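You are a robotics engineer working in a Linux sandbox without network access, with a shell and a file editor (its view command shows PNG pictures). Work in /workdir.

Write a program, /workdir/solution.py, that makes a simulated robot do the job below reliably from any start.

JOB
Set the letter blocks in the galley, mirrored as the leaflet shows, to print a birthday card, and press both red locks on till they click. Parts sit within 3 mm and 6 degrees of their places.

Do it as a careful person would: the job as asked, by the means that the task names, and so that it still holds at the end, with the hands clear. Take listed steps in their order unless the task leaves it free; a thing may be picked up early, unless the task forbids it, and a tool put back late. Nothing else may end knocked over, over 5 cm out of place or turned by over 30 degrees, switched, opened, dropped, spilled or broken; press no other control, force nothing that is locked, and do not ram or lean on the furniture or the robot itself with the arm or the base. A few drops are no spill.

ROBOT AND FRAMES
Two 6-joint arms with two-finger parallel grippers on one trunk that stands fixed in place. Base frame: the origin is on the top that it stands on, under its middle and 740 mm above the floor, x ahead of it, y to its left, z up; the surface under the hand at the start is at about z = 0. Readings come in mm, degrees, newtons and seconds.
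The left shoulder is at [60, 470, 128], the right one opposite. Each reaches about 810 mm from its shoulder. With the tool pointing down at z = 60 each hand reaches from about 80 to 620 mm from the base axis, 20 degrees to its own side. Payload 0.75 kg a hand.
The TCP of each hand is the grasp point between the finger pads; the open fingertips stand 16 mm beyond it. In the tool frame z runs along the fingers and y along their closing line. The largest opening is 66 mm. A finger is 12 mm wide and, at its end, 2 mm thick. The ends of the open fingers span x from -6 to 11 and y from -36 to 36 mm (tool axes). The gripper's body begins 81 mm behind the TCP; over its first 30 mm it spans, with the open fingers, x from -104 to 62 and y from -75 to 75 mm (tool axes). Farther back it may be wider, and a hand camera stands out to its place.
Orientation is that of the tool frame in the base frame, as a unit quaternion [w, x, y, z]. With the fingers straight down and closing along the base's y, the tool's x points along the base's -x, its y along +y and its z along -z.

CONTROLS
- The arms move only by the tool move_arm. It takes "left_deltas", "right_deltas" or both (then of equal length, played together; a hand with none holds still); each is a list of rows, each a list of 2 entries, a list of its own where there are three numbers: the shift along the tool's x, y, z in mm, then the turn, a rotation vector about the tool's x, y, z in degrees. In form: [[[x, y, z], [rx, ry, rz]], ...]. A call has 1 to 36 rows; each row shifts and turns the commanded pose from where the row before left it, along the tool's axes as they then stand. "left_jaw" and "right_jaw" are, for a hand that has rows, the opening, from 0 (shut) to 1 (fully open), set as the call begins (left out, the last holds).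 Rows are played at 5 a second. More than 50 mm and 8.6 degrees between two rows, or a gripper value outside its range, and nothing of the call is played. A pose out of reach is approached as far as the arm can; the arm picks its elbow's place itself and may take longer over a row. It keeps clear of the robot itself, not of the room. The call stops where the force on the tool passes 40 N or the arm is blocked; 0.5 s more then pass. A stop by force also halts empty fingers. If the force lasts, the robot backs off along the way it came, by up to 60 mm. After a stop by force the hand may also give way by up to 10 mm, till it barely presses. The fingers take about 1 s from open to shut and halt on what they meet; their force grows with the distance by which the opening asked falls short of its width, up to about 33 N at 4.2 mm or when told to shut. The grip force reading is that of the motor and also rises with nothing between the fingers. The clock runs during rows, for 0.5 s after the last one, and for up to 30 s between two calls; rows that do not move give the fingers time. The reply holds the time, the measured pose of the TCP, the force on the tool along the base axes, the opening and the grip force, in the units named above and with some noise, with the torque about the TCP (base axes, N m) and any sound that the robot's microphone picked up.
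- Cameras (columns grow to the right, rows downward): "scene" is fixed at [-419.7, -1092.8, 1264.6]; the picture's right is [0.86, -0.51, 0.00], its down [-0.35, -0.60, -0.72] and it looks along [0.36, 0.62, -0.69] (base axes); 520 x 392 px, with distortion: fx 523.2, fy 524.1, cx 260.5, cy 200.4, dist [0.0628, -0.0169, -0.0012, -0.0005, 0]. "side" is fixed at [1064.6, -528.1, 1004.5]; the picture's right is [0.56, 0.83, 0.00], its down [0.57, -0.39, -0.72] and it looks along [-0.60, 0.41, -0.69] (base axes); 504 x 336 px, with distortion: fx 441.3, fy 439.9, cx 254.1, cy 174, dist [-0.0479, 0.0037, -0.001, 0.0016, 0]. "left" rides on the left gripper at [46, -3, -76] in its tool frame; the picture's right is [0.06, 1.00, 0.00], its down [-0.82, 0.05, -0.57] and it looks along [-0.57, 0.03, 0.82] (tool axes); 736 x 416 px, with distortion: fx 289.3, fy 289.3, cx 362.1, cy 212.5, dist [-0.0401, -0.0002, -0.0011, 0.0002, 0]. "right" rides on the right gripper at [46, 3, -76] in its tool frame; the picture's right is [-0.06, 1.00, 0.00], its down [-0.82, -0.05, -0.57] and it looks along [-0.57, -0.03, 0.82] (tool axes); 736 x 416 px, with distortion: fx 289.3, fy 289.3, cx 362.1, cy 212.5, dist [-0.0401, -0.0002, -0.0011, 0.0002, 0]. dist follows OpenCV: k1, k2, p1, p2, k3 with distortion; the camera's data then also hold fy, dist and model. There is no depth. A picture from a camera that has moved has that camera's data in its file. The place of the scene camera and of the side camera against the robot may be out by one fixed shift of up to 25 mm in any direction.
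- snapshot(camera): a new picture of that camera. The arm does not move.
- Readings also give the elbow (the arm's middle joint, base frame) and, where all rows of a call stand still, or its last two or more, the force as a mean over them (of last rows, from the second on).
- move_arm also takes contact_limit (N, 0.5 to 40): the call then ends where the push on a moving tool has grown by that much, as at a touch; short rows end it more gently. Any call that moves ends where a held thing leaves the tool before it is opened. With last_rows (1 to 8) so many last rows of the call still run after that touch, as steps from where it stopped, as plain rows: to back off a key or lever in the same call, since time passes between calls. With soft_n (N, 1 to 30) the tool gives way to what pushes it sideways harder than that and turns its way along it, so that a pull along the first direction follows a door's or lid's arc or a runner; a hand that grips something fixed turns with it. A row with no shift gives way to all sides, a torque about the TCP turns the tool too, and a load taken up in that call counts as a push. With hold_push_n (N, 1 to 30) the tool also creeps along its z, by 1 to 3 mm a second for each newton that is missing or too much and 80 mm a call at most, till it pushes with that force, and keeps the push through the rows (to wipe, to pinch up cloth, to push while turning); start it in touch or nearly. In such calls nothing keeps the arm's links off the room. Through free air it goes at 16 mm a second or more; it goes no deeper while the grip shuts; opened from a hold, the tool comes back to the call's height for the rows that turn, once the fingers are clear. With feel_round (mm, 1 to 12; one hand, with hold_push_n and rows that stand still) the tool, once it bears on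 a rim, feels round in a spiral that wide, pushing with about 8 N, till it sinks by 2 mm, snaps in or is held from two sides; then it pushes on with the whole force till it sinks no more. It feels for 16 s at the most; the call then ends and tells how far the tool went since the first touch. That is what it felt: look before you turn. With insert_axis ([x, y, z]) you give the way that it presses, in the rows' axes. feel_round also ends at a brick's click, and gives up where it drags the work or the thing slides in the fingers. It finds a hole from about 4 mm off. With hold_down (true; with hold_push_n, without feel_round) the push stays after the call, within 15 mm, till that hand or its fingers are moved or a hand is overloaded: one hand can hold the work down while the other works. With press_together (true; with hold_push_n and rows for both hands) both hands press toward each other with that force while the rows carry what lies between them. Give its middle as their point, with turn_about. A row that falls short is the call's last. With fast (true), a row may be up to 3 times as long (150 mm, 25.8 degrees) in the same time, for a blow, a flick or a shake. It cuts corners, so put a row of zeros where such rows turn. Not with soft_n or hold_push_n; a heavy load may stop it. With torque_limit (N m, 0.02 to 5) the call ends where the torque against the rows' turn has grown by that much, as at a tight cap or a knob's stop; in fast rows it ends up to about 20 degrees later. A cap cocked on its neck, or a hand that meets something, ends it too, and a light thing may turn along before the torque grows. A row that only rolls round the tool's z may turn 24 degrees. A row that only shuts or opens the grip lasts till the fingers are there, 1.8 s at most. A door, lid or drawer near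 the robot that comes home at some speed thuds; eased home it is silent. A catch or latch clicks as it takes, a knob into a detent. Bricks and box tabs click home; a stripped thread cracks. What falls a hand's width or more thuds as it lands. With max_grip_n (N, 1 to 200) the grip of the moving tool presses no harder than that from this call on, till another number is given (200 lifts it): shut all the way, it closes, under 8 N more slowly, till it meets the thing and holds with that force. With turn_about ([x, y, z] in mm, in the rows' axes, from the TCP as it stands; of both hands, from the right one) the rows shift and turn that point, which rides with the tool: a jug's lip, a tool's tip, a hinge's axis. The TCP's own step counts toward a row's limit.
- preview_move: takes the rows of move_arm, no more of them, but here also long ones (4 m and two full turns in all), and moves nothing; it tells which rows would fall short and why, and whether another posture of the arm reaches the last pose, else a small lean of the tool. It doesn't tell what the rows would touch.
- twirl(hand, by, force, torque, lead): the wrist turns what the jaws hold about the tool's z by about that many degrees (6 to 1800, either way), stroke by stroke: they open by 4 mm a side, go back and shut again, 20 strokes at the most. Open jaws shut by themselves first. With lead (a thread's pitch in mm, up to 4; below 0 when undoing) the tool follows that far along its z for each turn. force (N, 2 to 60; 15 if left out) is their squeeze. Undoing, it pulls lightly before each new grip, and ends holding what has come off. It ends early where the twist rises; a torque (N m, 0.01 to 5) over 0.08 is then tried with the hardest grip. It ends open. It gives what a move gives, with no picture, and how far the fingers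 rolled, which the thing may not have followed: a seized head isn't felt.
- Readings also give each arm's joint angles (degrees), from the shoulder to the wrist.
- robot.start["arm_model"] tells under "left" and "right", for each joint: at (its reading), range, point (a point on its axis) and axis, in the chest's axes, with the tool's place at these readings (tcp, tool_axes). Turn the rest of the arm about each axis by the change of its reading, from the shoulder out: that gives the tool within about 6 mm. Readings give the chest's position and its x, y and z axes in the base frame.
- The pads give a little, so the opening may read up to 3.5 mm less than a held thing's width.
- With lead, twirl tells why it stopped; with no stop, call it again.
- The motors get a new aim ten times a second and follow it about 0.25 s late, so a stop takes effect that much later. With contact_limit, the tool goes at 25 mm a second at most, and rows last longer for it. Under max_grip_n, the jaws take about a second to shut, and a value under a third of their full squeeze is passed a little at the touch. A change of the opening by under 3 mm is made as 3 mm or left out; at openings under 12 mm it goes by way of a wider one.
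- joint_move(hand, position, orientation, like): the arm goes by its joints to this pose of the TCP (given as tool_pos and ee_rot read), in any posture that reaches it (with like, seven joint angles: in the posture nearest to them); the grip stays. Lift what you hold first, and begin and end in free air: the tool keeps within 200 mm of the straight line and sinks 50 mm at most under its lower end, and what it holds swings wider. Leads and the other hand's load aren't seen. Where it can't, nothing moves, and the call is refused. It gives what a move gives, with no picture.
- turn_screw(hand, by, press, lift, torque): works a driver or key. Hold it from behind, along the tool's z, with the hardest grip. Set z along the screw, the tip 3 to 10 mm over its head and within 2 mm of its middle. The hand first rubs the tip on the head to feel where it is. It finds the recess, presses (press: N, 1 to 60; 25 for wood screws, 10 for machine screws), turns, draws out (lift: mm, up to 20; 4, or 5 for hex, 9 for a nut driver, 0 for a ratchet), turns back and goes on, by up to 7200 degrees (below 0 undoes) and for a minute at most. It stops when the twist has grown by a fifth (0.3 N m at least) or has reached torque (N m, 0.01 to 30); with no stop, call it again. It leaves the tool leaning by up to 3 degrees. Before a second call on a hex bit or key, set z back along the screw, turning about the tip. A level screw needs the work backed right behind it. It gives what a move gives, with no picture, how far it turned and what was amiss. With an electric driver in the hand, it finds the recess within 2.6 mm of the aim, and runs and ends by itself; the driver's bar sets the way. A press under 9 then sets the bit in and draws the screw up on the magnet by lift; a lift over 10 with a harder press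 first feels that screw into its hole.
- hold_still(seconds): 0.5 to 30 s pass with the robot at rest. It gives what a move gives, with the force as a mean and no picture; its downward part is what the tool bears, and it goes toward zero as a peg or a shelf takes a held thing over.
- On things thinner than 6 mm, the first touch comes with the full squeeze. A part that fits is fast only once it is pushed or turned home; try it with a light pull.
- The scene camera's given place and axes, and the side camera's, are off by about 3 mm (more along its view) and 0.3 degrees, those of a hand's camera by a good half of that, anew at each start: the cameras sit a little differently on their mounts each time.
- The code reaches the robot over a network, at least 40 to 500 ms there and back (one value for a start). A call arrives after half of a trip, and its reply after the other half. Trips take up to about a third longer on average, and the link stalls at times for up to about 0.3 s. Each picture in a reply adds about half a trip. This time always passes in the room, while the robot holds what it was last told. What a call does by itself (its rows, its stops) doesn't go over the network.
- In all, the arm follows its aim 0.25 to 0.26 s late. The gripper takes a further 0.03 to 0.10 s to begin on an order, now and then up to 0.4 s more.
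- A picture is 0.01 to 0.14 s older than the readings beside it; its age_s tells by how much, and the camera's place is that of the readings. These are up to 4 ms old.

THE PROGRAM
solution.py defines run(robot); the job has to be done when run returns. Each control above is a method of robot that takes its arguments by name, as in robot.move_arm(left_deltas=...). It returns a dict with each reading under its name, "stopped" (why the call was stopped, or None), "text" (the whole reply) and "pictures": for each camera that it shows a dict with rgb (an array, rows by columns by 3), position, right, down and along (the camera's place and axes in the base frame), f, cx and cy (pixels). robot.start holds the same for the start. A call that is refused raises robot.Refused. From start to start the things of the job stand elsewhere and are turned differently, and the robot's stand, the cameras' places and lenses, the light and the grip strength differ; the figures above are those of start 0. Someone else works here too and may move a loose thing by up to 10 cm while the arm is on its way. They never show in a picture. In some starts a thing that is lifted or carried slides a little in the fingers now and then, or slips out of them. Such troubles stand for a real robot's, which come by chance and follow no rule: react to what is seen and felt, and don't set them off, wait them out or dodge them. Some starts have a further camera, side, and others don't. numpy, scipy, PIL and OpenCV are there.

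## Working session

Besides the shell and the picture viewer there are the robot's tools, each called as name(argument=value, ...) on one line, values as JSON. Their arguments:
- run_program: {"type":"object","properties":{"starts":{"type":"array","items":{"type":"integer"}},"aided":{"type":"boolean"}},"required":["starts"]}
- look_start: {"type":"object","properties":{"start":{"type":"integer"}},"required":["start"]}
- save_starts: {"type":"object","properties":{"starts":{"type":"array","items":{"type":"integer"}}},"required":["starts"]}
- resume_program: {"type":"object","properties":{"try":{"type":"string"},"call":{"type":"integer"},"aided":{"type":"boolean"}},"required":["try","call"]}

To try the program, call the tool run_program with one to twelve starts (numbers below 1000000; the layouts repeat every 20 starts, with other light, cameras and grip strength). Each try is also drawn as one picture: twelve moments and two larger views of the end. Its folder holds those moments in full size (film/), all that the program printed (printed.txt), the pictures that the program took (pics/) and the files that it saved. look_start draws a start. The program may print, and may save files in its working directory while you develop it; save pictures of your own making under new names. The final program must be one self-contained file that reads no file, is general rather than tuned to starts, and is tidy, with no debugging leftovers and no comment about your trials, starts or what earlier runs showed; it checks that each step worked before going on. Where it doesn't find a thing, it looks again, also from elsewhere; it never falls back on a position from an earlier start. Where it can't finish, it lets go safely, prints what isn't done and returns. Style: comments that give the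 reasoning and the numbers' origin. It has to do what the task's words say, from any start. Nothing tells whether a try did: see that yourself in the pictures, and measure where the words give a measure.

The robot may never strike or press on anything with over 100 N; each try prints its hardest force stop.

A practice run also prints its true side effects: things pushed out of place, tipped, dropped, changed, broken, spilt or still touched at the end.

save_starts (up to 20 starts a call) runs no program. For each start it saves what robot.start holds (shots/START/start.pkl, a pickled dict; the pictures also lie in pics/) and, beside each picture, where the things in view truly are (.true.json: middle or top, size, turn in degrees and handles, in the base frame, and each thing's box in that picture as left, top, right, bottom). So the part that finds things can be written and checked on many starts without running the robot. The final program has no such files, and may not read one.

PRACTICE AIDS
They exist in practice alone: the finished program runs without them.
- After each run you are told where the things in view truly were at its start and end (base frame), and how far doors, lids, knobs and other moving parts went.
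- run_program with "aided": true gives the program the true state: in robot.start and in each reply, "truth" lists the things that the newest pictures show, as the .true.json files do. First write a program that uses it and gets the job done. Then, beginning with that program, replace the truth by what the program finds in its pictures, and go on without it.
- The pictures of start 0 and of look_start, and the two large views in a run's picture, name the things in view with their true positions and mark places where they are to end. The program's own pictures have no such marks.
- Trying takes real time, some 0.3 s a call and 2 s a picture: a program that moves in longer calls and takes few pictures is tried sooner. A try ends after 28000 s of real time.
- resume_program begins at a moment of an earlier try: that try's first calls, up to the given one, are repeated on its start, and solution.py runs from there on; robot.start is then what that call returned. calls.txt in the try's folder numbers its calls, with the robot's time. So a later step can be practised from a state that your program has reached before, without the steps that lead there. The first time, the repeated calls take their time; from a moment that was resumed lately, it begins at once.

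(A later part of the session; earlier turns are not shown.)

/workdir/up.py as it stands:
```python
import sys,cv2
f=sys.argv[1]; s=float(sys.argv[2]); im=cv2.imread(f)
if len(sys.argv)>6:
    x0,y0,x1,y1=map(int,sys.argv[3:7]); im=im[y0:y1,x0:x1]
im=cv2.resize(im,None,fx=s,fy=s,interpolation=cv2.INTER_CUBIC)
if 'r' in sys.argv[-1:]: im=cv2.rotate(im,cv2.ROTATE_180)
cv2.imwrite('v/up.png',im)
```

```bash
cd /workdir; cut -c1-420 runs/004_start0/printed.txt | tail -n +24; ls runs/004_start0/pics; head -20 runs/004_start0/calls.txt | cut -c1-200
python3 - <<'E'
import cv2,numpy as np,glob
f=sorted(glob.glob('runs/004_start0/pics/0*_right.png'))[1:]
ims=[cv2.rotate(cv2.imread(x),cv2.ROTATE_180) for x in f]
print(f)
ims+= [ims[0]*0]*(12-len(ims))
cv2.imwrite('v/a.png',np.vstack([np.hstack(ims[i*2:i*2+2]) for i in range(3)]))
cv2.imwrite('v/b.png',np.vstack([np.hstack(ims[i*2:i*2+2]) for i in range(3,6)]))
E
```

```text
go right [ 300. -100.  150.] err [ 1.5 -3.3 -2. ] [-0.6  0.   0.3] F [-6.0, -10.3, -1.3] None t 4.5 [] 1.36
snap right ['stopped', 'text', 'taken', 'truth', 'pictures'] 0.6641170978546143
taken
go right [ 350. -100.  250.] err [  2.7  -0.4 -13.6] [-1.9  1.   0.2] F [1.6, 0.1, -4.4] None t 6.4 [] 0.92
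snap right ['stopped', 'text', 'taken', 'truth', 'pictures'] 0.8361866474151611
go right [330. -60. 220.] err [ 3.6 -0.2  1.4] [ 0.  -0.2  0. ] F [0.9, 0.6, 2.4] None t 8.2 [] 0.93
snap right ['stopped', 'text', 'taken', 'truth', 'pictures'] 0.6936242580413818
go right [269. -50. 150.] err [-0.2 -0.9  0.3] [-0.3 -0.3  0. ] F [-6.7, -11.0, -3.8] None t 10.5 [] 1.13
snap right ['stopped', 'text', 'taken', 'truth', 'pictures'] 0.5211060047149658
go right [269. -50.  80.] err [-0.3  0.9  5.8] [ 0.2 -0.5  0.2] F [2.0, 0.3, 2.9] None t 12.3 [] 0.95
snap right ['stopped', 'text', 'taken', 'truth', 'pictures'] 0.6336159706115723
go right [320. -70.  60.] err [-0.7 -0.8  2.2] [-0.6 -0.1 -0.1] F [-7.0, -9.7, -0.5] None t 13.8 [] 0.75
snap right ['stopped', 'text', 'taken', 'truth', 'pictures'] 0.5293219089508057
go right [220. -25.  60.] err [ 0.5 -1.6 -5.9] [-1.1 -0.2  0.2] F [1.3, 2.3, -1.9] None t 15.6 [] 0.97
snap right ['stopped', 'text', 'taken', 'truth', 'pictures'] 0.5273680686950684
go right [269. -50. 100.] err [ -2.2  -1.8 -11.4] [-1.7  0.3 -0.2] F [-0.9, -0.9, -5.6] None t 19.0 [] 1.82
snap right ['stopped', 'text', 'taken', 'truth', 'pictures'] 0.6488173007965088
go right [269. -50. 100.] err [-0.5 -2.1 -9.7] [-1.6  0.1 -0.2] F [-0.8, 0.2, -3.6] None t 22.5 [] 1.76
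snap right ['stopped', 'text', 'taken', 'truth', 'pictures'] 0.5438668727874756
go right [269. -50. 100.] err [-0.2 -1.4 -8.5] [-1.4  0.1  0.4] F [-0.5, 0.5, -3.4] None t 25.9 [] 1.79
go right [269. -50. 100.] err [ 0.1 -0.8 -7.9] [-1.1  0.1  0.6] F [0.9, 1.5, -2.2] None t 29.3 [] 1.93
snap right ['stopped', 'text', 'taken', 'truth', 'pictures'] 0.5463700294494629
go right [270. -50. 100.] err [-1.  -1.1 -7.7] [-1.3  0.2  0.6] F [-2.1, -3.1, -3.5] None t 30.1 [] 0.44
go right [271. -50. 100.] err [-1.7 -1.3 -7.3] [-1.3  0.2  0.5] F [-2.9, -4.6, -3.3] None t 30.9 [] 0.42
go right [272. -50. 100.] err [-1.8 -1.5 -7.2] [-1.3  0.2  0.3] F [-3.2, -5.4, -2.9] None t 31.6 [] 0.41
go right [273. -50. 100.] err [-2.2 -1.6 -6.5] [-1.3  0.2  0.3] F [-3.0, -5.8, -4.1] None t 32.4 [] 0.57
go right [274. -50. 100.] err [-2.3 -2.1 -6.2] [-1.1  0.1  0.2] F [-2.7, -5.2, -2.9] None t 33.1 [] 0.41
go right [275. -50. 100.] err [-2.6 -2.4 -6. ] [-1.1  0.1  0.1] F [-3.9, -6.3, -2.7] None t 33.9 [] 0.4
go right [276. -50. 100.] err [-1.9 -1.8 -4.8] [-0.9 -0.   0.1] F [-4.8, -7.9, -2.0] None t 34.6 [] 0.41
go right [277. -50. 100.] err [-1.7 -1.5 -3.9] [-0.8 -0.   0.1] F [-6.2, -8.3, -1.8] None t 35.5 [] 0.45
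go right [276. -50. 100.] err [-0.6 -1.4 -3.8] [-0.8 -0.   0.1] F [-5.2, -9.0, -2.2] None t 36.2 [] 0.4
go right [275. -50. 100.] err [ 0.5 -1.3 -3.7] [-0.8 -0.   0.1] F [-3.7, -7.5, -2.4] None t 37.0 [] 0.41
go right [274. -50. 100.] err [ 1.5 -1.2 -3.6] [-0.8 -0.   0.1] F [-1.4, -2.4, -0.8] None t 37.7 [] 0.57
go right [273. -50. 100.] err [ 2.5 -1.2 -3.5] [-0.9 -0.2  0.1] F [1.6, 1.3, -0.4] None t 38.5 [] 0.41
go right [272. -50. 100.] err [ 2.7 -1.  -3.4] [-0.9 -0.2  0.2] F [1.1, 0.2, -1.0] None t 39.2 [] 0.41
go right [271. -50. 100.] err [ 2.9 -0.5 -3.3] [-0.9 -0.2  0.2] F [1.4, 0.3, -1.7] None t 40.0 [] 0.4
go right [270. -50. 100.] err [ 3.5  0.2 -3.5] [-0.7 -0.2  0.2] F [4.9, 7.4, 1.1] None t 40.8 [] 0.41
go right [269. -50. 100.] err [ 3.6  0.3 -3.3] [-0.7 -0.2  0.2] F [2.4, 3.1, -0.6] None t 41.5 [] 0.41
go right [269. -49. 100.] err [ 2.6 -0.6 -3.4] [-0.9 -0.2  0.2] F [-0.8, -3.8, -2.0] None t 42.2 [] 0.41
go right [269. -48. 100.] err [ 1.8 -1.5 -3.2] [-1.  -0.1  0.2] F [-3.3, -9.3, -3.2] None t 43.0 [] 0.57
go right [269. -47. 100.] err [ 2.1 -1.9 -2.3] [-0.9 -0.2  0.2] F [-4.4, -10.8, -2.2] None t 43.8 [] 0.41
go right [269. -46. 100.] err [ 2.7 -0.8  0.1] [-0.5 -0.2  0.2] F [-5.2, -12.3, -1.3] None t 44.5 [] 0.41
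go right [269. -45. 100.] err [ 2.4 -1.4 -0.1] [-0.6 -0.2  0.2] F [-4.2, -10.5, -1.1] None t 45.3 [] 0.41
go right [269. -44. 100.] err [ 2.8 -1.8 -1. ] [-0.6 -0.2  0.2] F [-4.3, -11.6, -1.7] None t 46.0 [] 0.42
go right [269. -43. 100.] err [ 2.3 -2.3 -0.4] [-0.5 -0.2  0.2] F [-5.2, -12.4, -2.8] None t 46.8 [] 0.41
go right [269. -42. 100.] err [ 2.3 -1.5 -1.1] [-0.5 -0.2  0.2] F [-4.9, -11.8, -1.1] None t 47.5 [] 0.41
go right [269. -43. 100.] err [ 2.3 -0.4 -1.1] [-0.5 -0.2  0.2] F [0.0, -1.7, 0.5] None t 48.3 [] 0.57
go right [269. -44. 100.] err [ 2.4  0.9 -1.2] [-0.5 -0.3  0.2] F [2.8, 5.4, 2.2] None t 49.0 [] 0.42
go right [269. -45. 100.] err [ 2.2  1.5 -2. ] [-0.5 -0.3  0.3] F [4.2, 7.6, 1.9] None t 49.8 [] 0.43
go right [269. -46. 100.] err [ 1.9  2.1 -3. ] [-0.5 -0.3  0.3] F [3.6, 7.5, 2.1] None t 50.5 [] 0.41
go right [269. -47. 100.] err [ 1.2  1.3 -5.4] [-1.  -0.1  0.3] F [5.7, 10.0, 0.6] None t 51.3 [] 0.42
go right [269. -48. 100.] err [ 1.2  2.2 -5.4] [-1.  -0.1  0.3] F [5.7, 9.9, 0.2] None t 52.0 [] 0.43
go right [269. -49. 100.] err [ 0.7  2.1 -6.9] [-1.2  0.   0.3] F [5.1, 11.7, 0.8] None t 52.8 [] 0.41
go right [269. -50. 100.] err [ 0.2  1.8 -7.6] [-1.2  0.   0.3] F [6.4, 13.8, 0.0] None t 53.6 [] 0.59
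go right [269. -50. 101.] err [ 0.   1.4 -8.5] [-1.3  0.1  0.3] F [3.5, 7.6, -1.8] None t 54.3 [] 0.42
go right [269. -50. 102.] err [ 0.1  1.3 -9.4] [-1.3  0.1  0.3] F [4.4, 9.3, -2.6] None t 55.1 [] 0.41
go right [269. -50. 103.] err [ -0.3   1.  -10.1] [-1.4  0.1  0.2] F [3.2, 7.8, -3.4] None t 55.8 [] 0.42
go right [269. -50. 104.] err [ -0.3   0.9 -10.9] [-1.4  0.1  0.2] F [3.0, 6.0, -2.4] None t 56.6 [] 0.41
go right [269. -50. 105.] err [ -0.4   0.3 -11.5] [-1.6  0.2  0.2] F [2.5, 4.1, -4.0] None t 57.3 [] 0.42
go right [269. -50. 106.] err [ -0.6  -0.1 -11.3] [-1.6  0.2  0.2] F [1.8, 4.1, -4.2] None t 58.1 [] 0.42
go right [269. -50. 107.] err [ -0.5  -0.1 -12.1] [-1.6  0.2  0.2] F [1.8, 4.5, -3.8] None t 58.8 [] 0.59
go right [269. -50. 108.] err [ -0.7  -0.6 -11.9] [-1.7  0.3  0.2] F [0.9, 4.1, -5.4] None t 59.6 [] 0.44
go right [269. -50. 107.] err [ -0.7  -0.6 -10.7] [-1.6  0.2  0.2] F [0.4, 3.6, -3.5] None t 60.4 [] 0.43
go right [269. -50. 106.] err [-0.6 -0.5 -9.5] [-1.6  0.2  0.2] F [0.1, 2.9, -3.0] None t 61.1 [] 0.44
go right [269. -50. 105.] err [-0.1  0.5 -8.5] [-1.3  0.1  0.2] F [4.2, 8.7, -1.2] None t 61.9 [] 0.43
go right [269. -50. 104.] err [-0.1  0.6 -7.4] [-1.3  0.1  0.2] F [1.5, 4.1, -1.3] None t 62.6 [] 0.42
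go right [269. -50. 103.] err [ 0.2  1.1 -6.3] [-1.1 -0.1  0.2] F [4.0, 10.4, 0.0] None t 63.4 [] 0.42
go right [269. -50. 102.] err [ 0.3  1.2 -5.3] [-1.1 -0.1  0.2] F [3.4, 6.4, -0.1] None t 64.1 [] 0.61
go right [269. -50. 101.] err [ 0.5  1.5 -4.3] [-0.9 -0.2  0.2] F [3.0, 6.8, 0.2] None t 64.9 [] 0.42
go right [269. -50. 100.] err [ 0.7  2.5 -3.4] [-0.6 -0.2  0.2] F [3.1, 5.3, 1.1] None t 65.6 [] 0.41
go right [269. -50. 100.] err [ 0.8  2.6 -3.9] [-0.5 -0.2  0.2] F [3.1, 7.7, 1.4] None t 67.8 [] 1.1
snap right ['stopped', 'text', 'taken', 'truth', 'pictures'] 0.6095466613769531
{'stopped': None, 'text': 'right hand would fall short: row 1 (row 1: the arm is stretched; short by 233.0 mm and 0.0 degrees; no clear posture reaches the last pose from here)', 'right hand would fall short': 'row 1 (row 1: the arm is stretched; short by 233.0 mm and 0.0 degrees; no clear posture reaches the last pose from here)', 'truth': [{'name': 'type galley', 'centre': [269.0, -50.0, 10.0], 'size': [248.0, 120.
{'stopped': None, 'text': 'every row is in reach', 'every row is in reach': '', 'truth': [{'name': 'type galley', 'centre': [269.0, -50.0, 10.0], 'size': [248.0, 120.0, 20.0], 'yaw': 154.0, 'tilt': 0, 'foot_top_z': [0.0, 20.0]}, {'name': 'letter h block', 'centre': [257.0, 177.0, 17.0], 'size': [26.0, 34.0, 23.0], 'yaw': 24.0, 'tilt': 0, 'foot_top_z': [5.0, 28.0]}, {'name': 'letter a block', 'centre': [329.0, 327.0, 
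snap scene ['stopped', 'text', 'taken', 'truth', 'pictures'] 0.4122030735015869
000_left.json
000_left.png
000_right.json
000_right.png
000_scene.json
000_scene.png
000_side.json
000_side.png
003_right.json
003_right.png
006_right.json
006_right.png
008_right.json
008_right.png
010_right.json
010_right.png
013_right.json
013_right.png
015_right.json
015_right.png
017_right.json
017_right.png
020_right.json
020_right.png
022_right.json
022_right.png
026_right.json
026_right.png
083_right.json
083_right.png
086_scene.json
086_scene.png
1 2.2 s move_arm
2 4.5 s move_arm
3 4.6 s snapshot
4 6.4 s move_arm
5 6.4 s snapshot
6 8.2 s move_arm
7 8.3 s snapshot
8 10.5 s move_arm
9 10.5 s snapshot
10 12.3 s move_arm
11 12.4 s snapshot
12 13.8 s move_arm
13 13.8 s snapshot
14 15.6 s move_arm
15 15.7 s snapshot
16 19.0 s move_arm
17 19.1 s snapshot
18 22.5 s move_arm
19 22.5 s snapshot
20 25.9 s move_arm
['runs/004_start0/pics/003_right.png', 'runs/004_start0/pics/006_right.png', 'runs/004_start0/pics/008_right.png', 'runs/004_start0/pics/010_right.png', 'runs/004_start0/pics/013_right.png', 'runs/004_start0/pics/015_right.png', 'runs/004_start0/pics/017_right.png', 'runs/004_start0/pics/020_right.png', 'runs/004_start0/pics/022_right.png', 'runs/004_start0/pics/026_right.png', 'runs/004_start0/pics/083_right.png']
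```

View /workdir/v/a.png

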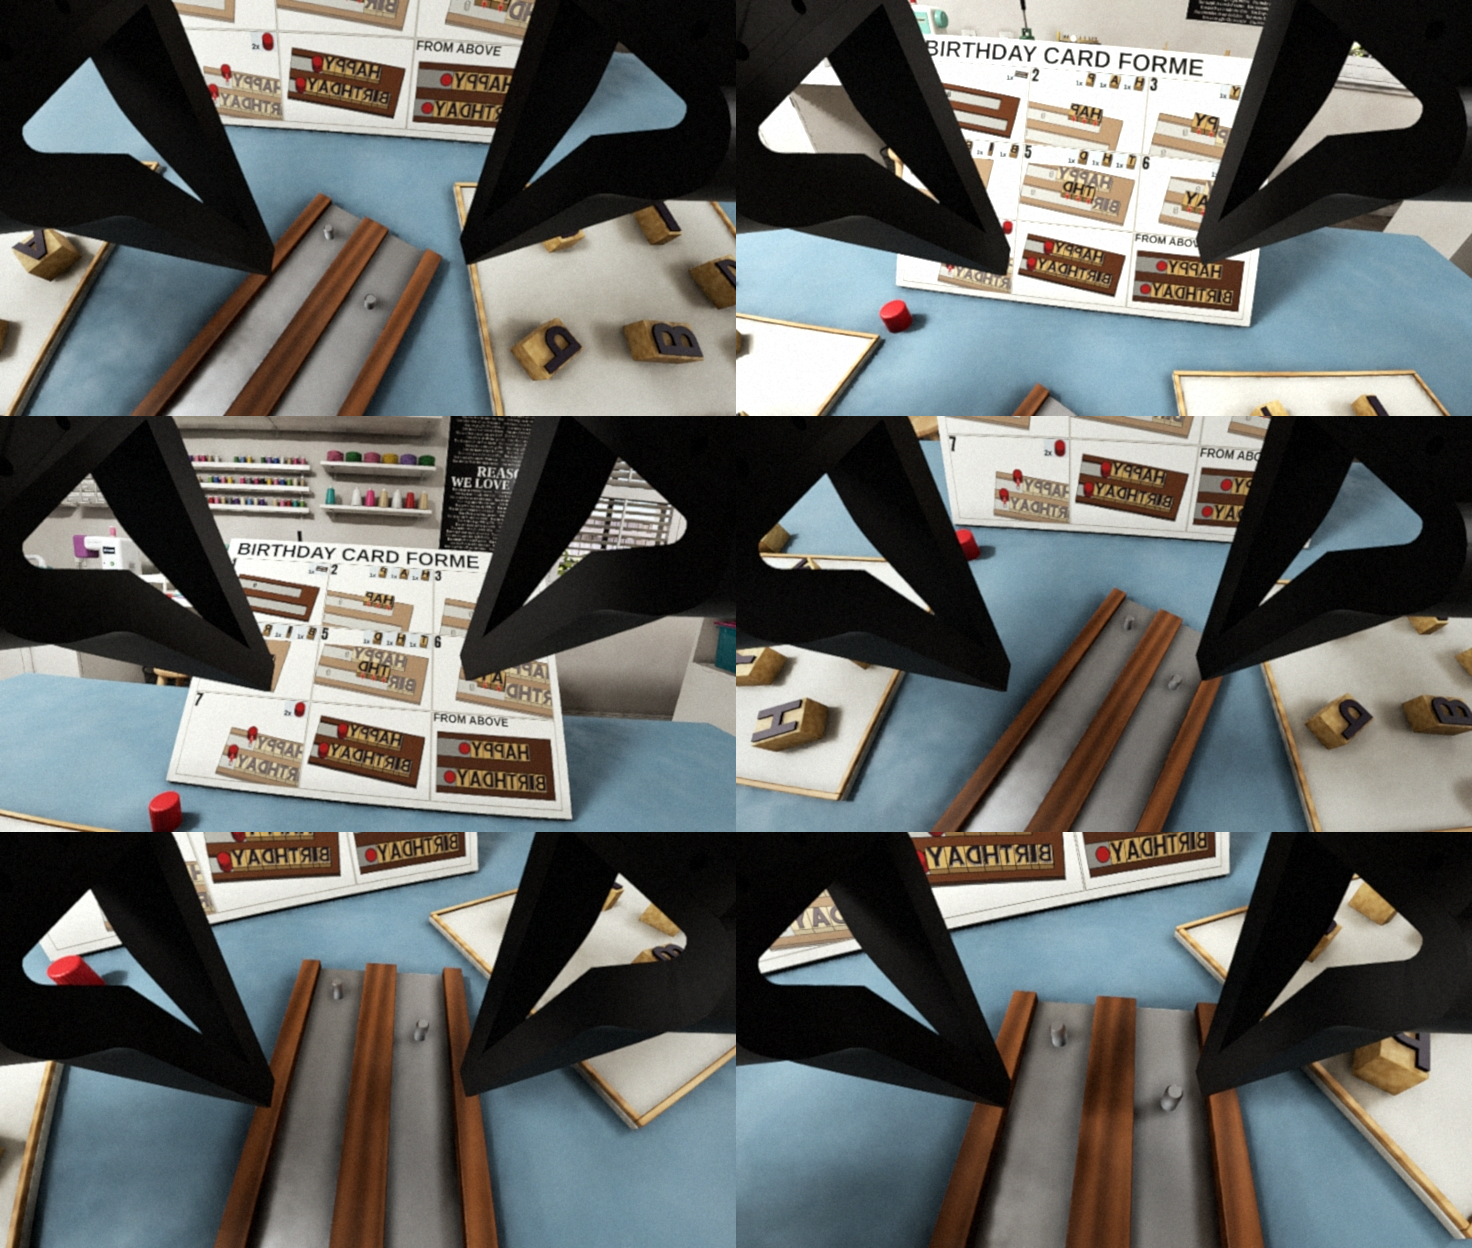

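View /workdir/v/b.png

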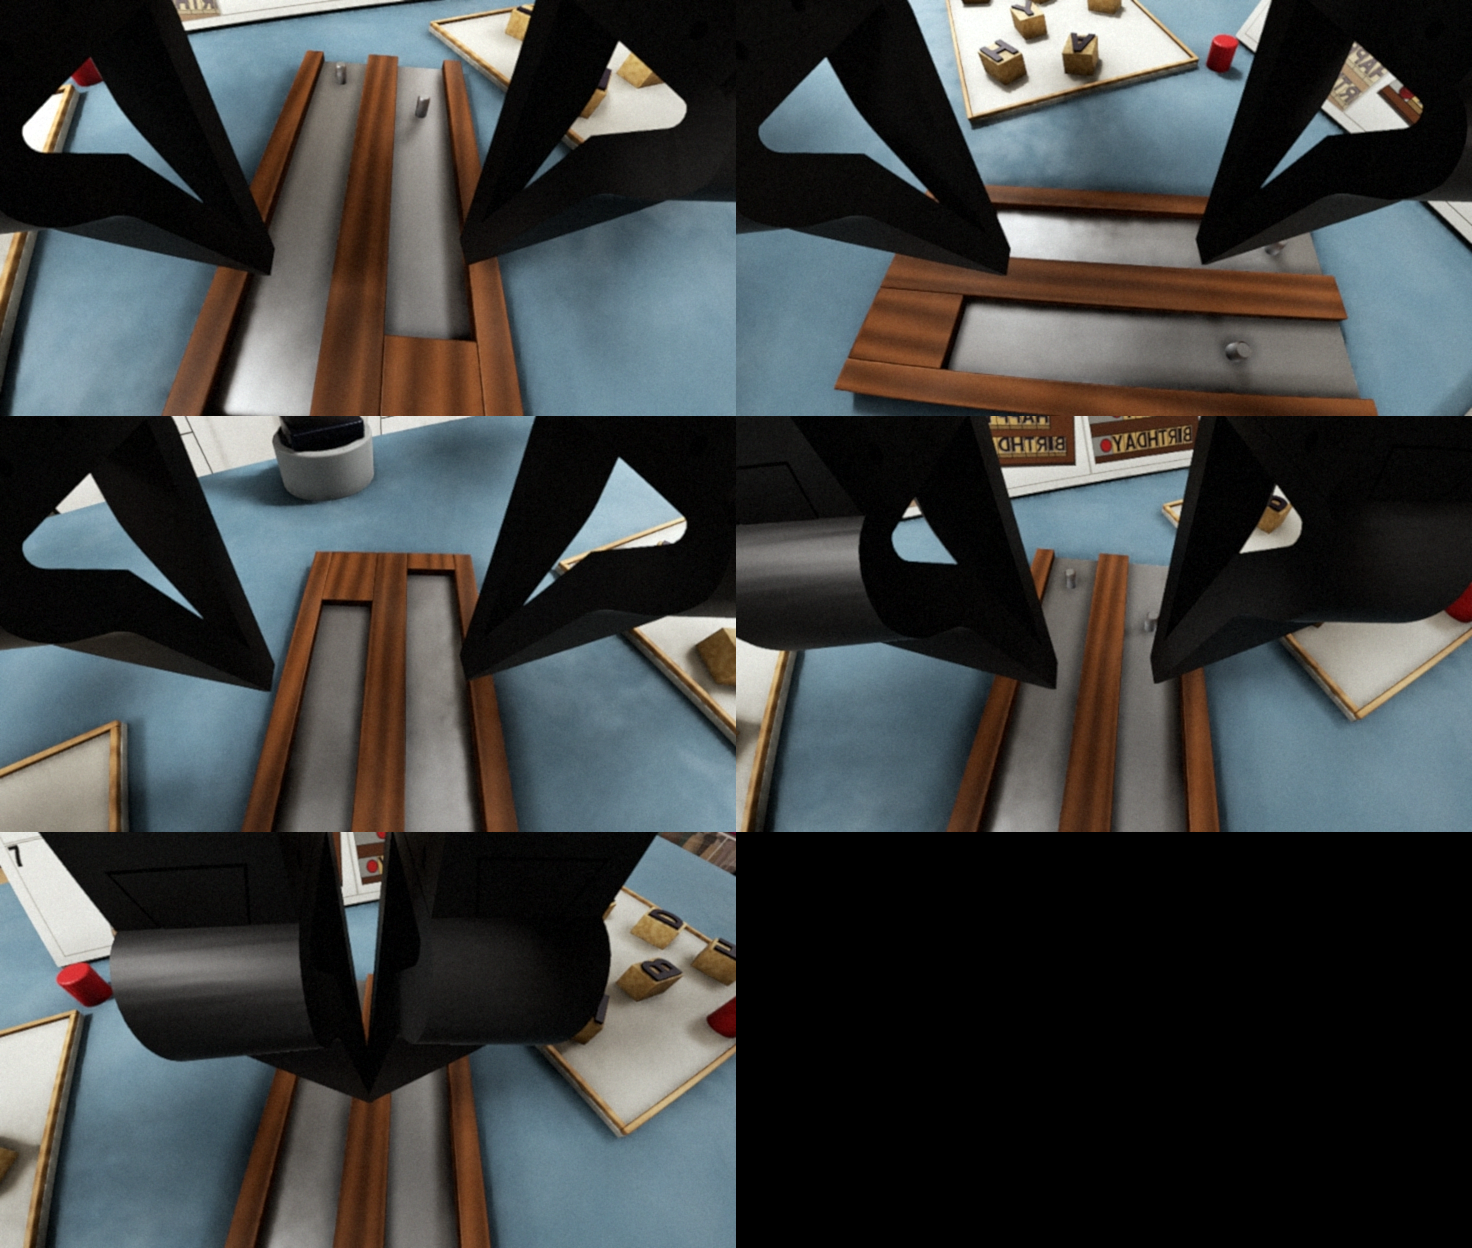

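View /workdir/runs/004_start0/film.png

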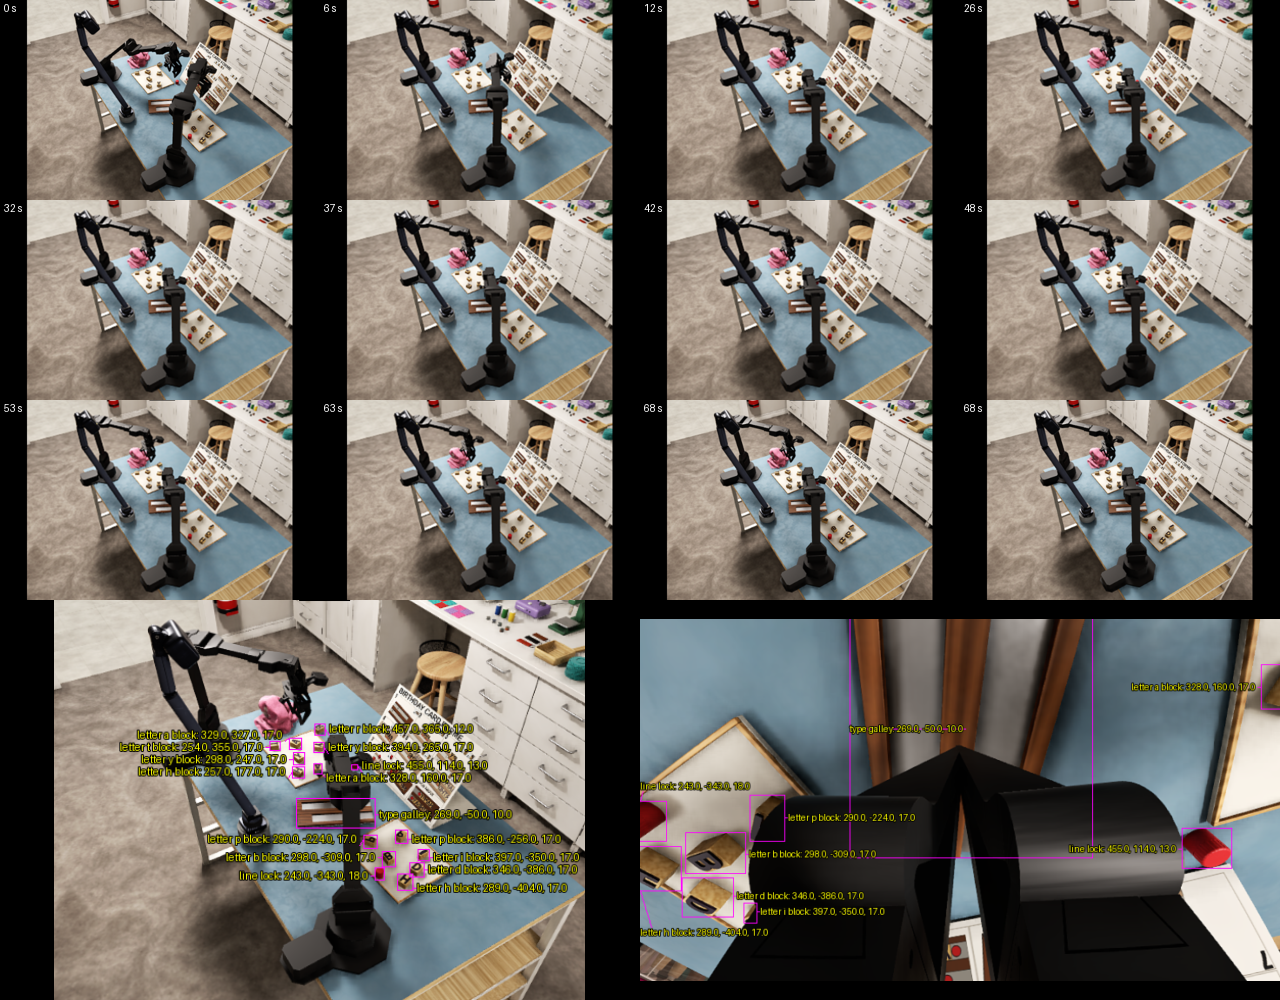

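```bash
cd /workdir; python3 up.py runs/004_start0/pics/006_right.png 4 200 120 570 400 r; ls runs/004_start0/film; cat runs/004_start0/pics/013_right.json
```

```text
00_0s.png
01_6s.png
02_12s.png
03_26s.png
04_32s.png
05_37s.png
06_42s.png
07_48s.png
08_53s.png
09_63s.png
10_68s.png
11_68s.png
{"position": [226.3, -25.5, 162.3], "right": [0.4877, 0.8729, 0.0071], "down": [0.7084, -0.4005, 0.5813], "along": [0.5103, -0.2784, -0.8137], "f": 289.3, "cx": 362.1, "cy": 212.5, "fy": 289.3, "dist": [-0.0401, -0.0002, -0.0011, 0.0002, 0], "model": "radial", "age_s": 0.045}
```

View /workdir/v/up.png

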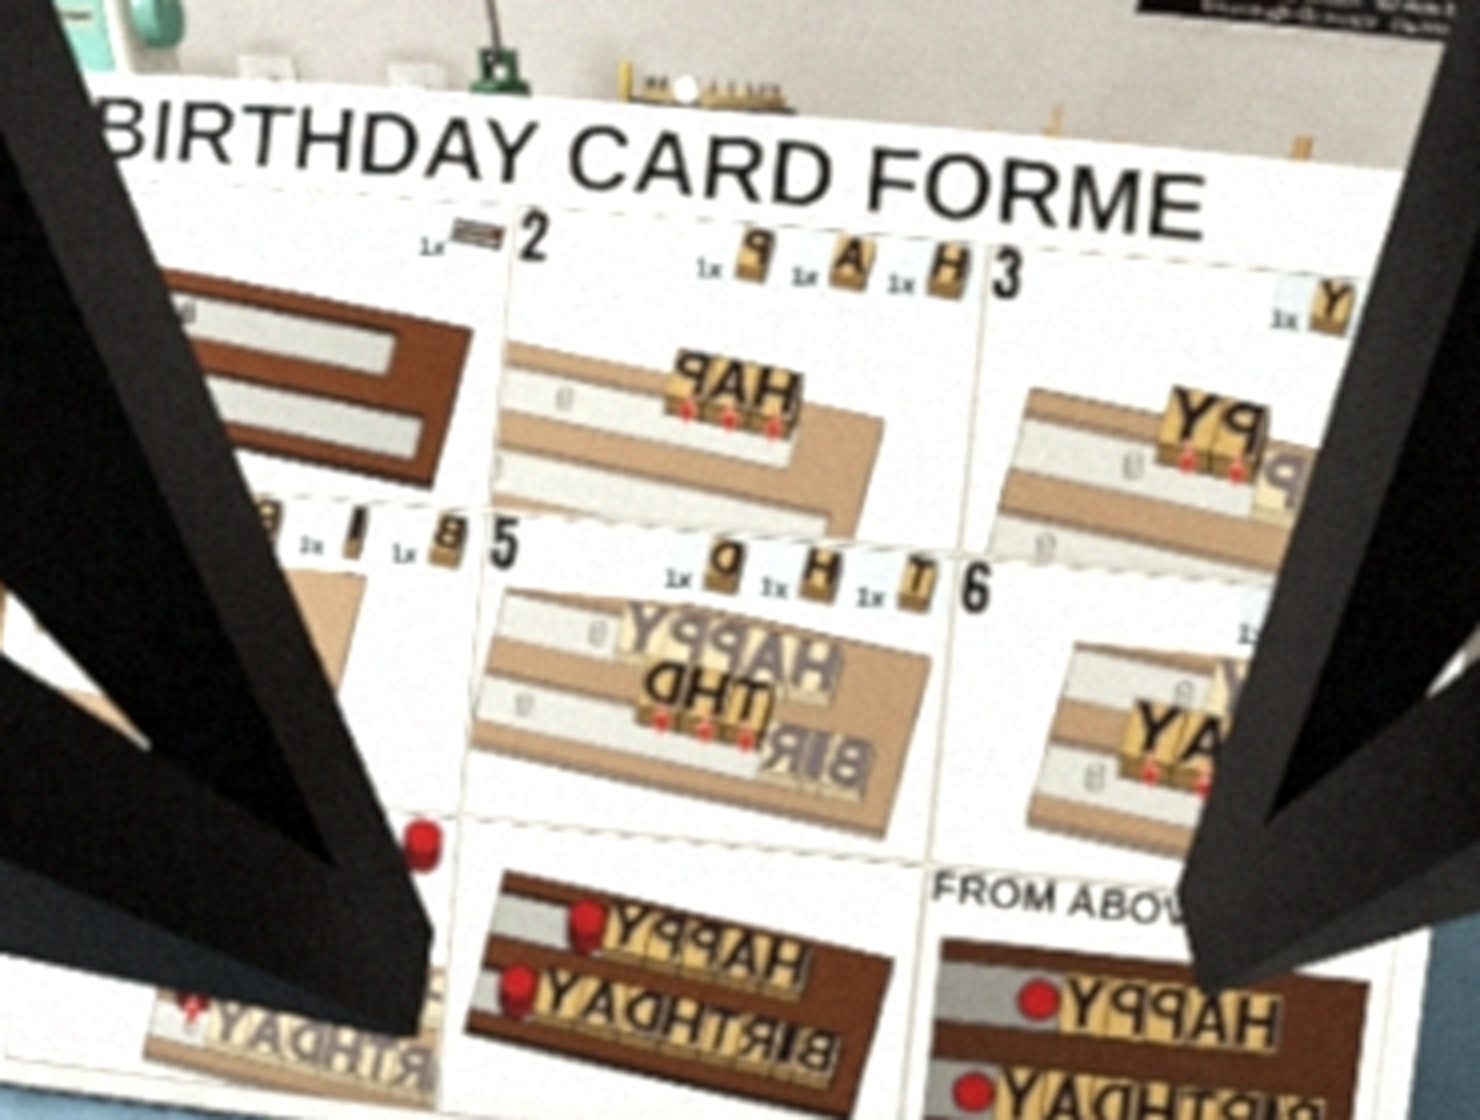

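```bash
cd /workdir; cat > camerr.py <<'E'
import json,pickle,numpy as np,itertools
from scipy.optimize import least_squares
from scipy.spatial.transform import Rotation as Rot
def proj(c,R,p,X):
    Y=(X-p)@R; x,y=Y[:,0]/Y[:,2],Y[:,1]/Y[:,2]; k1,k2,p1,p2,k3=c['dist']; r=x*x+y*y; g=1+k1*r+k2*r*r
    return np.c_[c['f']*(x*g+2*p1*x*y+p2*(r+2*x*x))+c['cx'],c['fy']*(y*g+p1*(r+2*y*y)+2*p2*x*y)+c['cy']]
def corners(t):
    R=Rot.from_euler('z',t['yaw'],degrees=True).as_matrix()
    P=np.array(list(itertools.product([-.5,.5],repeat=3)))*t['size']@R.T+t['centre']
    P[:,2]+=np.mean(t['foot_top_z'])-t['centre'][2]
    return P
def fit(c,things):
    R0=np.array([c['right'],c['down'],c['along']]).T;p0=np.array(c['position'])
    T=[t for t in things if 'box' in t and not t['tilt'] and 'letter' in t['name'] and t['box'][0]>0 and t['box'][1]>0 and t['box'][2]<735 and t['box'][3]<415]
    if len(T)<4:return None
    def res(v):
        R=Rot.from_rotvec(v[3:],degrees=True).as_matrix()@R0;o=[]
        for t in T:
            u=proj(c,R,p0+v[:3],corners(t));o+=list(np.r_[u.min(0),u.max(0)]-t['box'])
        return np.array(o)
    s=least_squares(res,np.zeros(6),loss='soft_l1')
    return s.x,np.sqrt(np.mean(s.fun**2)),len(T),np.sqrt(np.mean(res(np.zeros(6))**2))
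if __name__=='__main__':
  for i in range(20):
    s=pickle.load(open(f'shots/{i}/start.pkl','rb'))
    for h in('left','right'):
        c=s['pictures'][h];r=fit(c,json.load(open(f'shots/{i}/pics/000_{h}.true.json'))['things'])
        if r:print(i,h,np.round(r[0],1),round(r[1],2),r[2],round(r[3],1),c['f'],c['cx'],c['cy'],c['dist'][0],c['rgb'].shape)
E
python3 camerr.py; fc-list | head; find / -name "*.ttf" -o -name "*.otf" 2>/dev/null | head
```

```text
0 left [ -3.9 -13.5  -3.8   1.7  -4.   -2.3] 0.59 4 18.9 289.3 362.1 212.5 -0.0401 (416, 736, 3)
0 right [  9.  -11.3   5.    0.9   2.5   7.6] 0.48 5 7.4 289.3 362.1 212.5 -0.0401 (416, 736, 3)
1 left [-6.5 -0.6  5.1  1.7 -1.9  1.8] 1.06 5 13.1 289.3 362.1 212.5 -0.0401 (416, 736, 3)
1 right [23.1 -1.   6.4 -0.2  3.7  0.8] 0.64 4 2.2 289.3 362.1 212.5 -0.0401 (416, 736, 3)
2 left [-11.9   1.7   0.3  -1.6  -3.1   0.6] 0.59 4 6.9 289.3 362.1 212.5 -0.0401 (416, 736, 3)
4 left [-5.4 -2.3  5.  -1.7 -0.8  1.1] 0.67 8 9.3 289.3 362.1 212.5 -0.0401 (416, 736, 3)
4 right [ 7.5 -7.3  3.9 -0.3  3.1  1. ] 3.28 7 8.5 289.3 362.1 212.5 -0.0401 (416, 736, 3)
5 left [-44.8   2.5 -13.2  -1.1  -9.4  -0.5] 8.28 6 10.7 289.3 362.1 212.5 -0.0401 (416, 736, 3)
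5 right [ 5.5 -0.3  3.6 -1.2  1.   0.3] 0.75 6 5.0 289.3 362.1 212.5 -0.0401 (416, 736, 3)
6 left [ 1.4  1.1  3.7 -0.1  1.7  2.3] 5.52 5 12.0 289.3 362.1 212.5 -0.0401 (416, 736, 3)
7 left [11.3  6.6  4.3  4.1 -0.6  4.2] 0.9 4 26.5 289.3 362.1 212.5 -0.0401 (416, 736, 3)
7 right [1.3 0.5 1.5 0.9 0.6 0.4] 3.99 9 6.6 289.3 362.1 212.5 -0.0401 (416, 736, 3)
8 left [-13.5   0.6   2.8  -3.4  -0.9  -1.5] 3.27 4 23.4 289.3 362.1 212.5 -0.0401 (416, 736, 3)
9 left [-4.3  6.8  5.  -1.4  1.2 -2.5] 1.23 6 14.8 289.3 362.1 212.5 -0.0401 (416, 736, 3)
10 left [ 4.4  5.4  1.8  1.3  1.3 -2.1] 0.62 5 10.1 289.3 362.1 212.5 -0.0401 (416, 736, 3)
10 right [-3.7 -5.1  7.6  2.7  2.1 -1.5] 0.6 4 13.2 289.3 362.1 212.5 -0.0401 (416, 736, 3)
11 left [-10.6  -9.5  -2.3  -1.9  -3.4   2.7] 0.79 8 15.0 289.3 362.1 212.5 -0.0401 (416, 736, 3)
12 left [2.3 6.2 8.6 0.2 2.2 3.2] 1.66 6 23.4 289.3 362.1 212.5 -0.0401 (416, 736, 3)
13 left [ 3.5  9.2  4.5  2.5  2.1 -1.8] 0.73 5 17.9 289.3 362.1 212.5 -0.0401 (416, 736, 3)
13 right [-12.7   9.7  -0.7   2.8  -1.9  -0.2] 7.71 9 22.0 289.3 362.1 212.5 -0.0401 (416, 736, 3)
14 left [-2.5 -5.5  2.7  1.7 -1.   2.5] 2.51 7 13.1 289.3 362.1 212.5 -0.0401 (416, 736, 3)
14 right [-4.2  2.2 -1.7  1.  -3.  -0.7] 1.45 5 10.1 289.3 362.1 212.5 -0.0401 (416, 736, 3)
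15 left [-7.  -0.1  4.3  0.4 -2.  -2.1] 7.37 6 11.6 289.3 362.1 212.5 -0.0401 (416, 736, 3)
15 right [11.8 -3.2  5.7 -0.1  3.2 -0.8] 0.96 7 6.8 289.3 362.1 212.5 -0.0401 (416, 736, 3)
16 left [-7.1  3.   0.9 -3.  -0.7 -3.1] 5.88 8 21.2 289.3 362.1 212.5 -0.0401 (416, 736, 3)
16 right [ 0.9  1.3  0.4 -0.1  1.  -1.1] 2.51 8 5.1 289.3 362.1 212.5 -0.0401 (416, 736, 3)
18 left [ 0.2 -0.2 -0.4 -0.8  1.3  0.4] 1.02 5 7.2 289.3 362.1 212.5 -0.0401 (416, 736, 3)
18 right [ 0.8 -3.3  0.5  0.1  0.4 -2.6] 2.5 6 9.1 289.3 362.1 212.5 -0.0401 (416, 736, 3)
19 left [ -7.8 -10.2  -6.2   3.3  -6.2   0.1] 3.21 6 22.0 289.3 362.1 212.5 -0.0401 (416, 736, 3)
19 right [ 3.2 -8.2  4.7  0.2  1.6  2.2] 0.76 4 5.7 289.3 362.1 212.5 -0.0401 (416, 736, 3)
```

```bash
cd /workdir; cat > kin.py <<'E'
import numpy as np
from scipy.spatial.transform import Rotation as Rot
def rq(q): return Rot.from_quat([q[1],q[2],q[3],q[0]]).as_matrix()
DOWN=np.diag([-1.,1,-1])
def Rz(a): return Rot.from_euler('z',a,degrees=True).as_matrix()
def Ry(a): return Rot.from_euler('y',a,degrees=True).as_matrix()
def Rx(a): return Rot.from_euler('x',a,degrees=True).as_matrix()
L1,L2,L3=305.9,300.0,199.7
def fk(sh,q):
    # q: azimuth, upper-arm elevation, elbow bend (down +), forearm roll, wrist bend (down +), tool roll
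    A=Rz(q[0])@Ry(-q[1]);p=sh+A[:,0]*L1
    A=A@Ry(q[2]);p=p+A[:,0]*L2
    A=A@Rx(q[3])@Ry(q[4])@Rx(q[5])
    return p+A[:,0]*L3,A@Ry(90)
def ik(sh,p,R):
    w=p-R[:,2]*L3-sh;r=np.hypot(w[0],w[1]);d=np.hypot(r,w[2])
    c=(d*d-L1*L1-L2*L2)/(2*L1*L2);e=np.arccos(np.clip(c,-1,1))
    q=np.degrees([np.arctan2(w[1],w[0]),np.arctan2(w[2],r)+np.arctan2(L2*np.sin(e),L1+L2*np.cos(e)),e])
    M=(Rz(q[0])@Ry(q[2]-q[1])).T@R@Ry(-90)
    return np.r_[q,np.degrees([np.arctan2(M[1,0],-M[2,0]),np.arccos(np.clip(M[0,0],-1,1)),np.arctan2(M[0,1],M[0,2])])]
SH={'left':np.array([60,470,128.]),'right':np.array([60,-470,128.])}
E
python3 - <<'E'
import sys;sys.path.insert(0,'/workdir')
from kin import *
import pickle
for i in range(4):
    s=pickle.load(open(f'/workdir/shots/{i}/start.pkl','rb'))
    for h in SH:
        q=ik(SH[h],np.array(s[h+'_tool_pos']),rq(s[h+'_ee_rot']));print(np.round(q,1),s[h+'_joint angles'],np.round(fk(SH[h],q)[0],1),np.round(fk(SH[h],q)[1]-rq(s[h+'_ee_rot']),3).max())
        m=s['arm_model'][h];P=np.array(m['point']);print('  ',np.linalg.norm(P[3]-P[1]),np.linalg.norm(P[5]-P[3]),np.linalg.norm(m['tcp']-P[5]))
        c=s['pictures'][h];R=rq(s[h+'_ee_rot']);print('  ',np.round(R.T@(c['position']-s[h+'_tool_pos']),2),np.round(R.T@c['right'],3),np.round(R.T@c['along'],3))
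E
cat > collect.py <<'E'
import pickle
def run(robot):
    s=robot.start;log=[];rng=np.random.default_rng(1)
    cmd={h:[np.array(s[h+'_tool_pos']),rq(s[h+'_ee_rot'])] for h in('left','right')}
    last={}
    def go(h,p,R,jaw=None,hold=0,**kw):
        p0,R0=cmd[h]; p=np.array(p,float)
        q0=ik(SH[h],p0,R0);q1=ik(SH[h],p,R)
        n=max(1,int(np.ceil(max(np.linalg.norm(p-p0)/35,np.abs(q1-q0).max()/6,np.degrees(Rot.from_matrix(R0.T@R).magnitude())/6))))
        P=[(p0+(p-p0)*i/n,fk(SH[h],q0+(q1-q0)*i/n)[1]) for i in range(n+1)]
        rows=[[(a[1].T@(b[0]-a[0])).tolist(),Rot.from_matrix(a[1].T@b[1]).as_rotvec(degrees=True).tolist()] for a,b in zip(P,P[1:])]
        rows+=[[[0,0,0],[0,0,0]]]*hold
        for i in range(0,len(rows),36):
            a={h+'_deltas':rows[i:i+36]}
            if jaw is not None:a[h+'_jaw']=jaw
            r=robot.move_arm(**a,**kw)
        cmd[h]=[p,R];r.pop('truth',0);last.update(r)
        log.append(('move',h,p,R,r));return r
    def jm(h,p,R):
        q=Rot.from_matrix(R).as_quat();r=robot.joint_move(hand=h,position=list(p),orientation=[q[3],q[0],q[1],q[2]],like=s[h+'_joint angles'])
        cmd[h]=[np.array(p,float),R];r.pop('truth',0);last.update(r);log.append(('jm',h,np.array(p,float),R,r))
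    def snap(c,tag):
        r=robot.snapshot(camera=c);pc=dict(r['pictures'][c]);pc.pop('rgb');log.append(('snap',c,tag,pc,dict(last),r['truth'],len(calls)))
    calls=[]
    T=s['truth'];G=[t for t in T if 'galley' in t['name']][0]
    def ok(h,p,R):
        q=ik(SH[h],np.array(p,float),R);return q[2]>22 and abs(q[5])<165 and q[4]<120
    for h,sg in(('left',1),('right',-1)): jm(h,[260,sg*330,220],DOWN)
    for h,sg in(('left',1),('right',-1)):
        for x,y in((150,250),(290,250),(390,250),(390,390),(290,390)):
            go(h,[x,sg*y,220],DOWN,hold=1);snap(h,'survey')
        for t in T:
            if t is G or t['centre'][1]*sg<G['centre'][1]*sg: continue
            c=np.array(t['centre']);y=(t['yaw']+90)%180-90
            R=Rz(y)@DOWN
            if not ok(h,c+[0,0,60],R):continue
            p=c+[0,0,110]+R[:,0]*-5
            go(h,p,R,hold=1);snap(h,'mid '+t['name'])
            p=c+[0,0,62]+R[:,0]*-12
            go(h,p,R,hold=1);snap(h,'near '+t['name'])
            go(h,c+[0,0,110],R)
        go(h,[260,sg*200,130],DOWN)
        for k in range(12):
            for _ in range(100):
                y=G['yaw']+rng.choice([0,180,0,180,90,-90]);R=Rz(y)@Ry(rng.uniform(-15,15))@DOWN
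                p=np.array(G['centre'])+Rz(G['yaw'])@[rng.uniform(-110,110),rng.uniform(-40,40),rng.choice([60,60,90,130])]
                if ok(h,p,R) and p[0]<390 and p[0]>170:break
            else: continue
            go(h,p,R,hold=1,jaw=1 if k<8 else .5);snap(h,'galley')
        for k in range(25):
            d=rng.normal(size=3)*rng.choice([1,3,6]);p1=p+d+[0,0,10]
            go(h,p1,R)
            if k%3==0:snap(h,'galley')
        go(h,p+[0,0,80],R,jaw=1)
        go(h,[260,sg*330,220],DOWN)
    pickle.dump(log,open('log.pkl','wb'))
E
cat kin.py collect.py > solution.py
```

```text
[-56.5  34.3  13.1  -0.  112.6 -56.1] [56.5, 44.5, 0.0, 24.3, 0.1, 112.7, 56.0] [350.8  29.8 209.1] -0.0
   305.8823466628958 300.00081666555513 199.76313473711812
   [ 47.34  -2.25 -75.8 ] [ 0.06   0.998 -0.   ] [-0.574  0.035  0.818]
[38.4 80.3 74.7  0.  96.8 38.8] [38.4, -1.5, 0.0, 85.8, 0.0, 96.8, 38.8] [ 331.1 -254.9  259.3] 0.0
   305.9206596488704 299.90488492186984 199.7400560728869
   [ 47.56   3.79 -76.7 ] [-0.06   0.998 -0.   ] [-0.575 -0.034  0.818]
[-55.6  42.3  27.8  -0.  105.9 -55.2] [55.6, 36.3, 0.0, 39.3, 0.0, 105.8, 55.1] [348.8  47.4 209.2] -0.0
   305.84213248014083 300.02194919705454 199.7563265581343
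   [ 46.95  -1.65 -75.69] [0.059 0.998 0.002] [-0.574  0.032  0.818]
[ 28.3  86.   73.3   0.  103.7  28.2] [28.3, -7.1, 0.0, 84.4, 0.0, 103.8, 28.1] [ 333.6 -322.8  299.3] -0.0
   305.8866783630827 299.9148045695644 199.73537493393601
   [ 47.13   3.98 -76.79] [-0.06   0.998  0.002] [-0.574 -0.036  0.818]
[-50.7  67.8  58.9  -0.  100.1 -50.4] [50.7, 11.0, 0.0, 70.2, 0.1, 100.1, 50.3] [318.2 154.3 257.7] -0.0
   305.9274750655783 300.0168495268224 199.74368575752274
   [ 45.44  -3.35 -75.73] [0.06  0.998 0.001] [-0.574  0.033  0.818]
[51.4 65.9 65.2 -0.  91.9 50.9] [51.4, 12.9, 0.0, 76.3, 0.0, 92.0, 50.9] [ 322.6 -141.3  211.6] 0.0
   305.8458925668285 300.00948318344876 199.84126200562284
   [ 45.61   1.93 -76.8 ] [-0.061  0.998  0.   ] [-0.574 -0.035  0.818]
[-0.4 82.5 81.2  0.1 92.5 -0.4] [0.3, -3.8, 0.0, 92.5, -0.1, 92.5, 0.3] [395.6 467.8 238.6] -0.0
   305.8743042493109 299.9847662798896 199.74028136557732
   [ 47.42  -2.65 -75.67] [ 0.059  0.998 -0.   ] [-0.573  0.034  0.819]
[14.2 78.1 74.7 -0.1 94.6 14.3] [14.2, 0.7, 0.0, 85.9, -0.1, 94.6, 14.2] [ 407.6 -382.   245.2] -0.0
   305.9310543243363 299.9409441873517 199.74496238954316
   [ 48.16   2.44 -77.17] [-0.059  0.998  0.   ] [-0.573 -0.034  0.819]
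```

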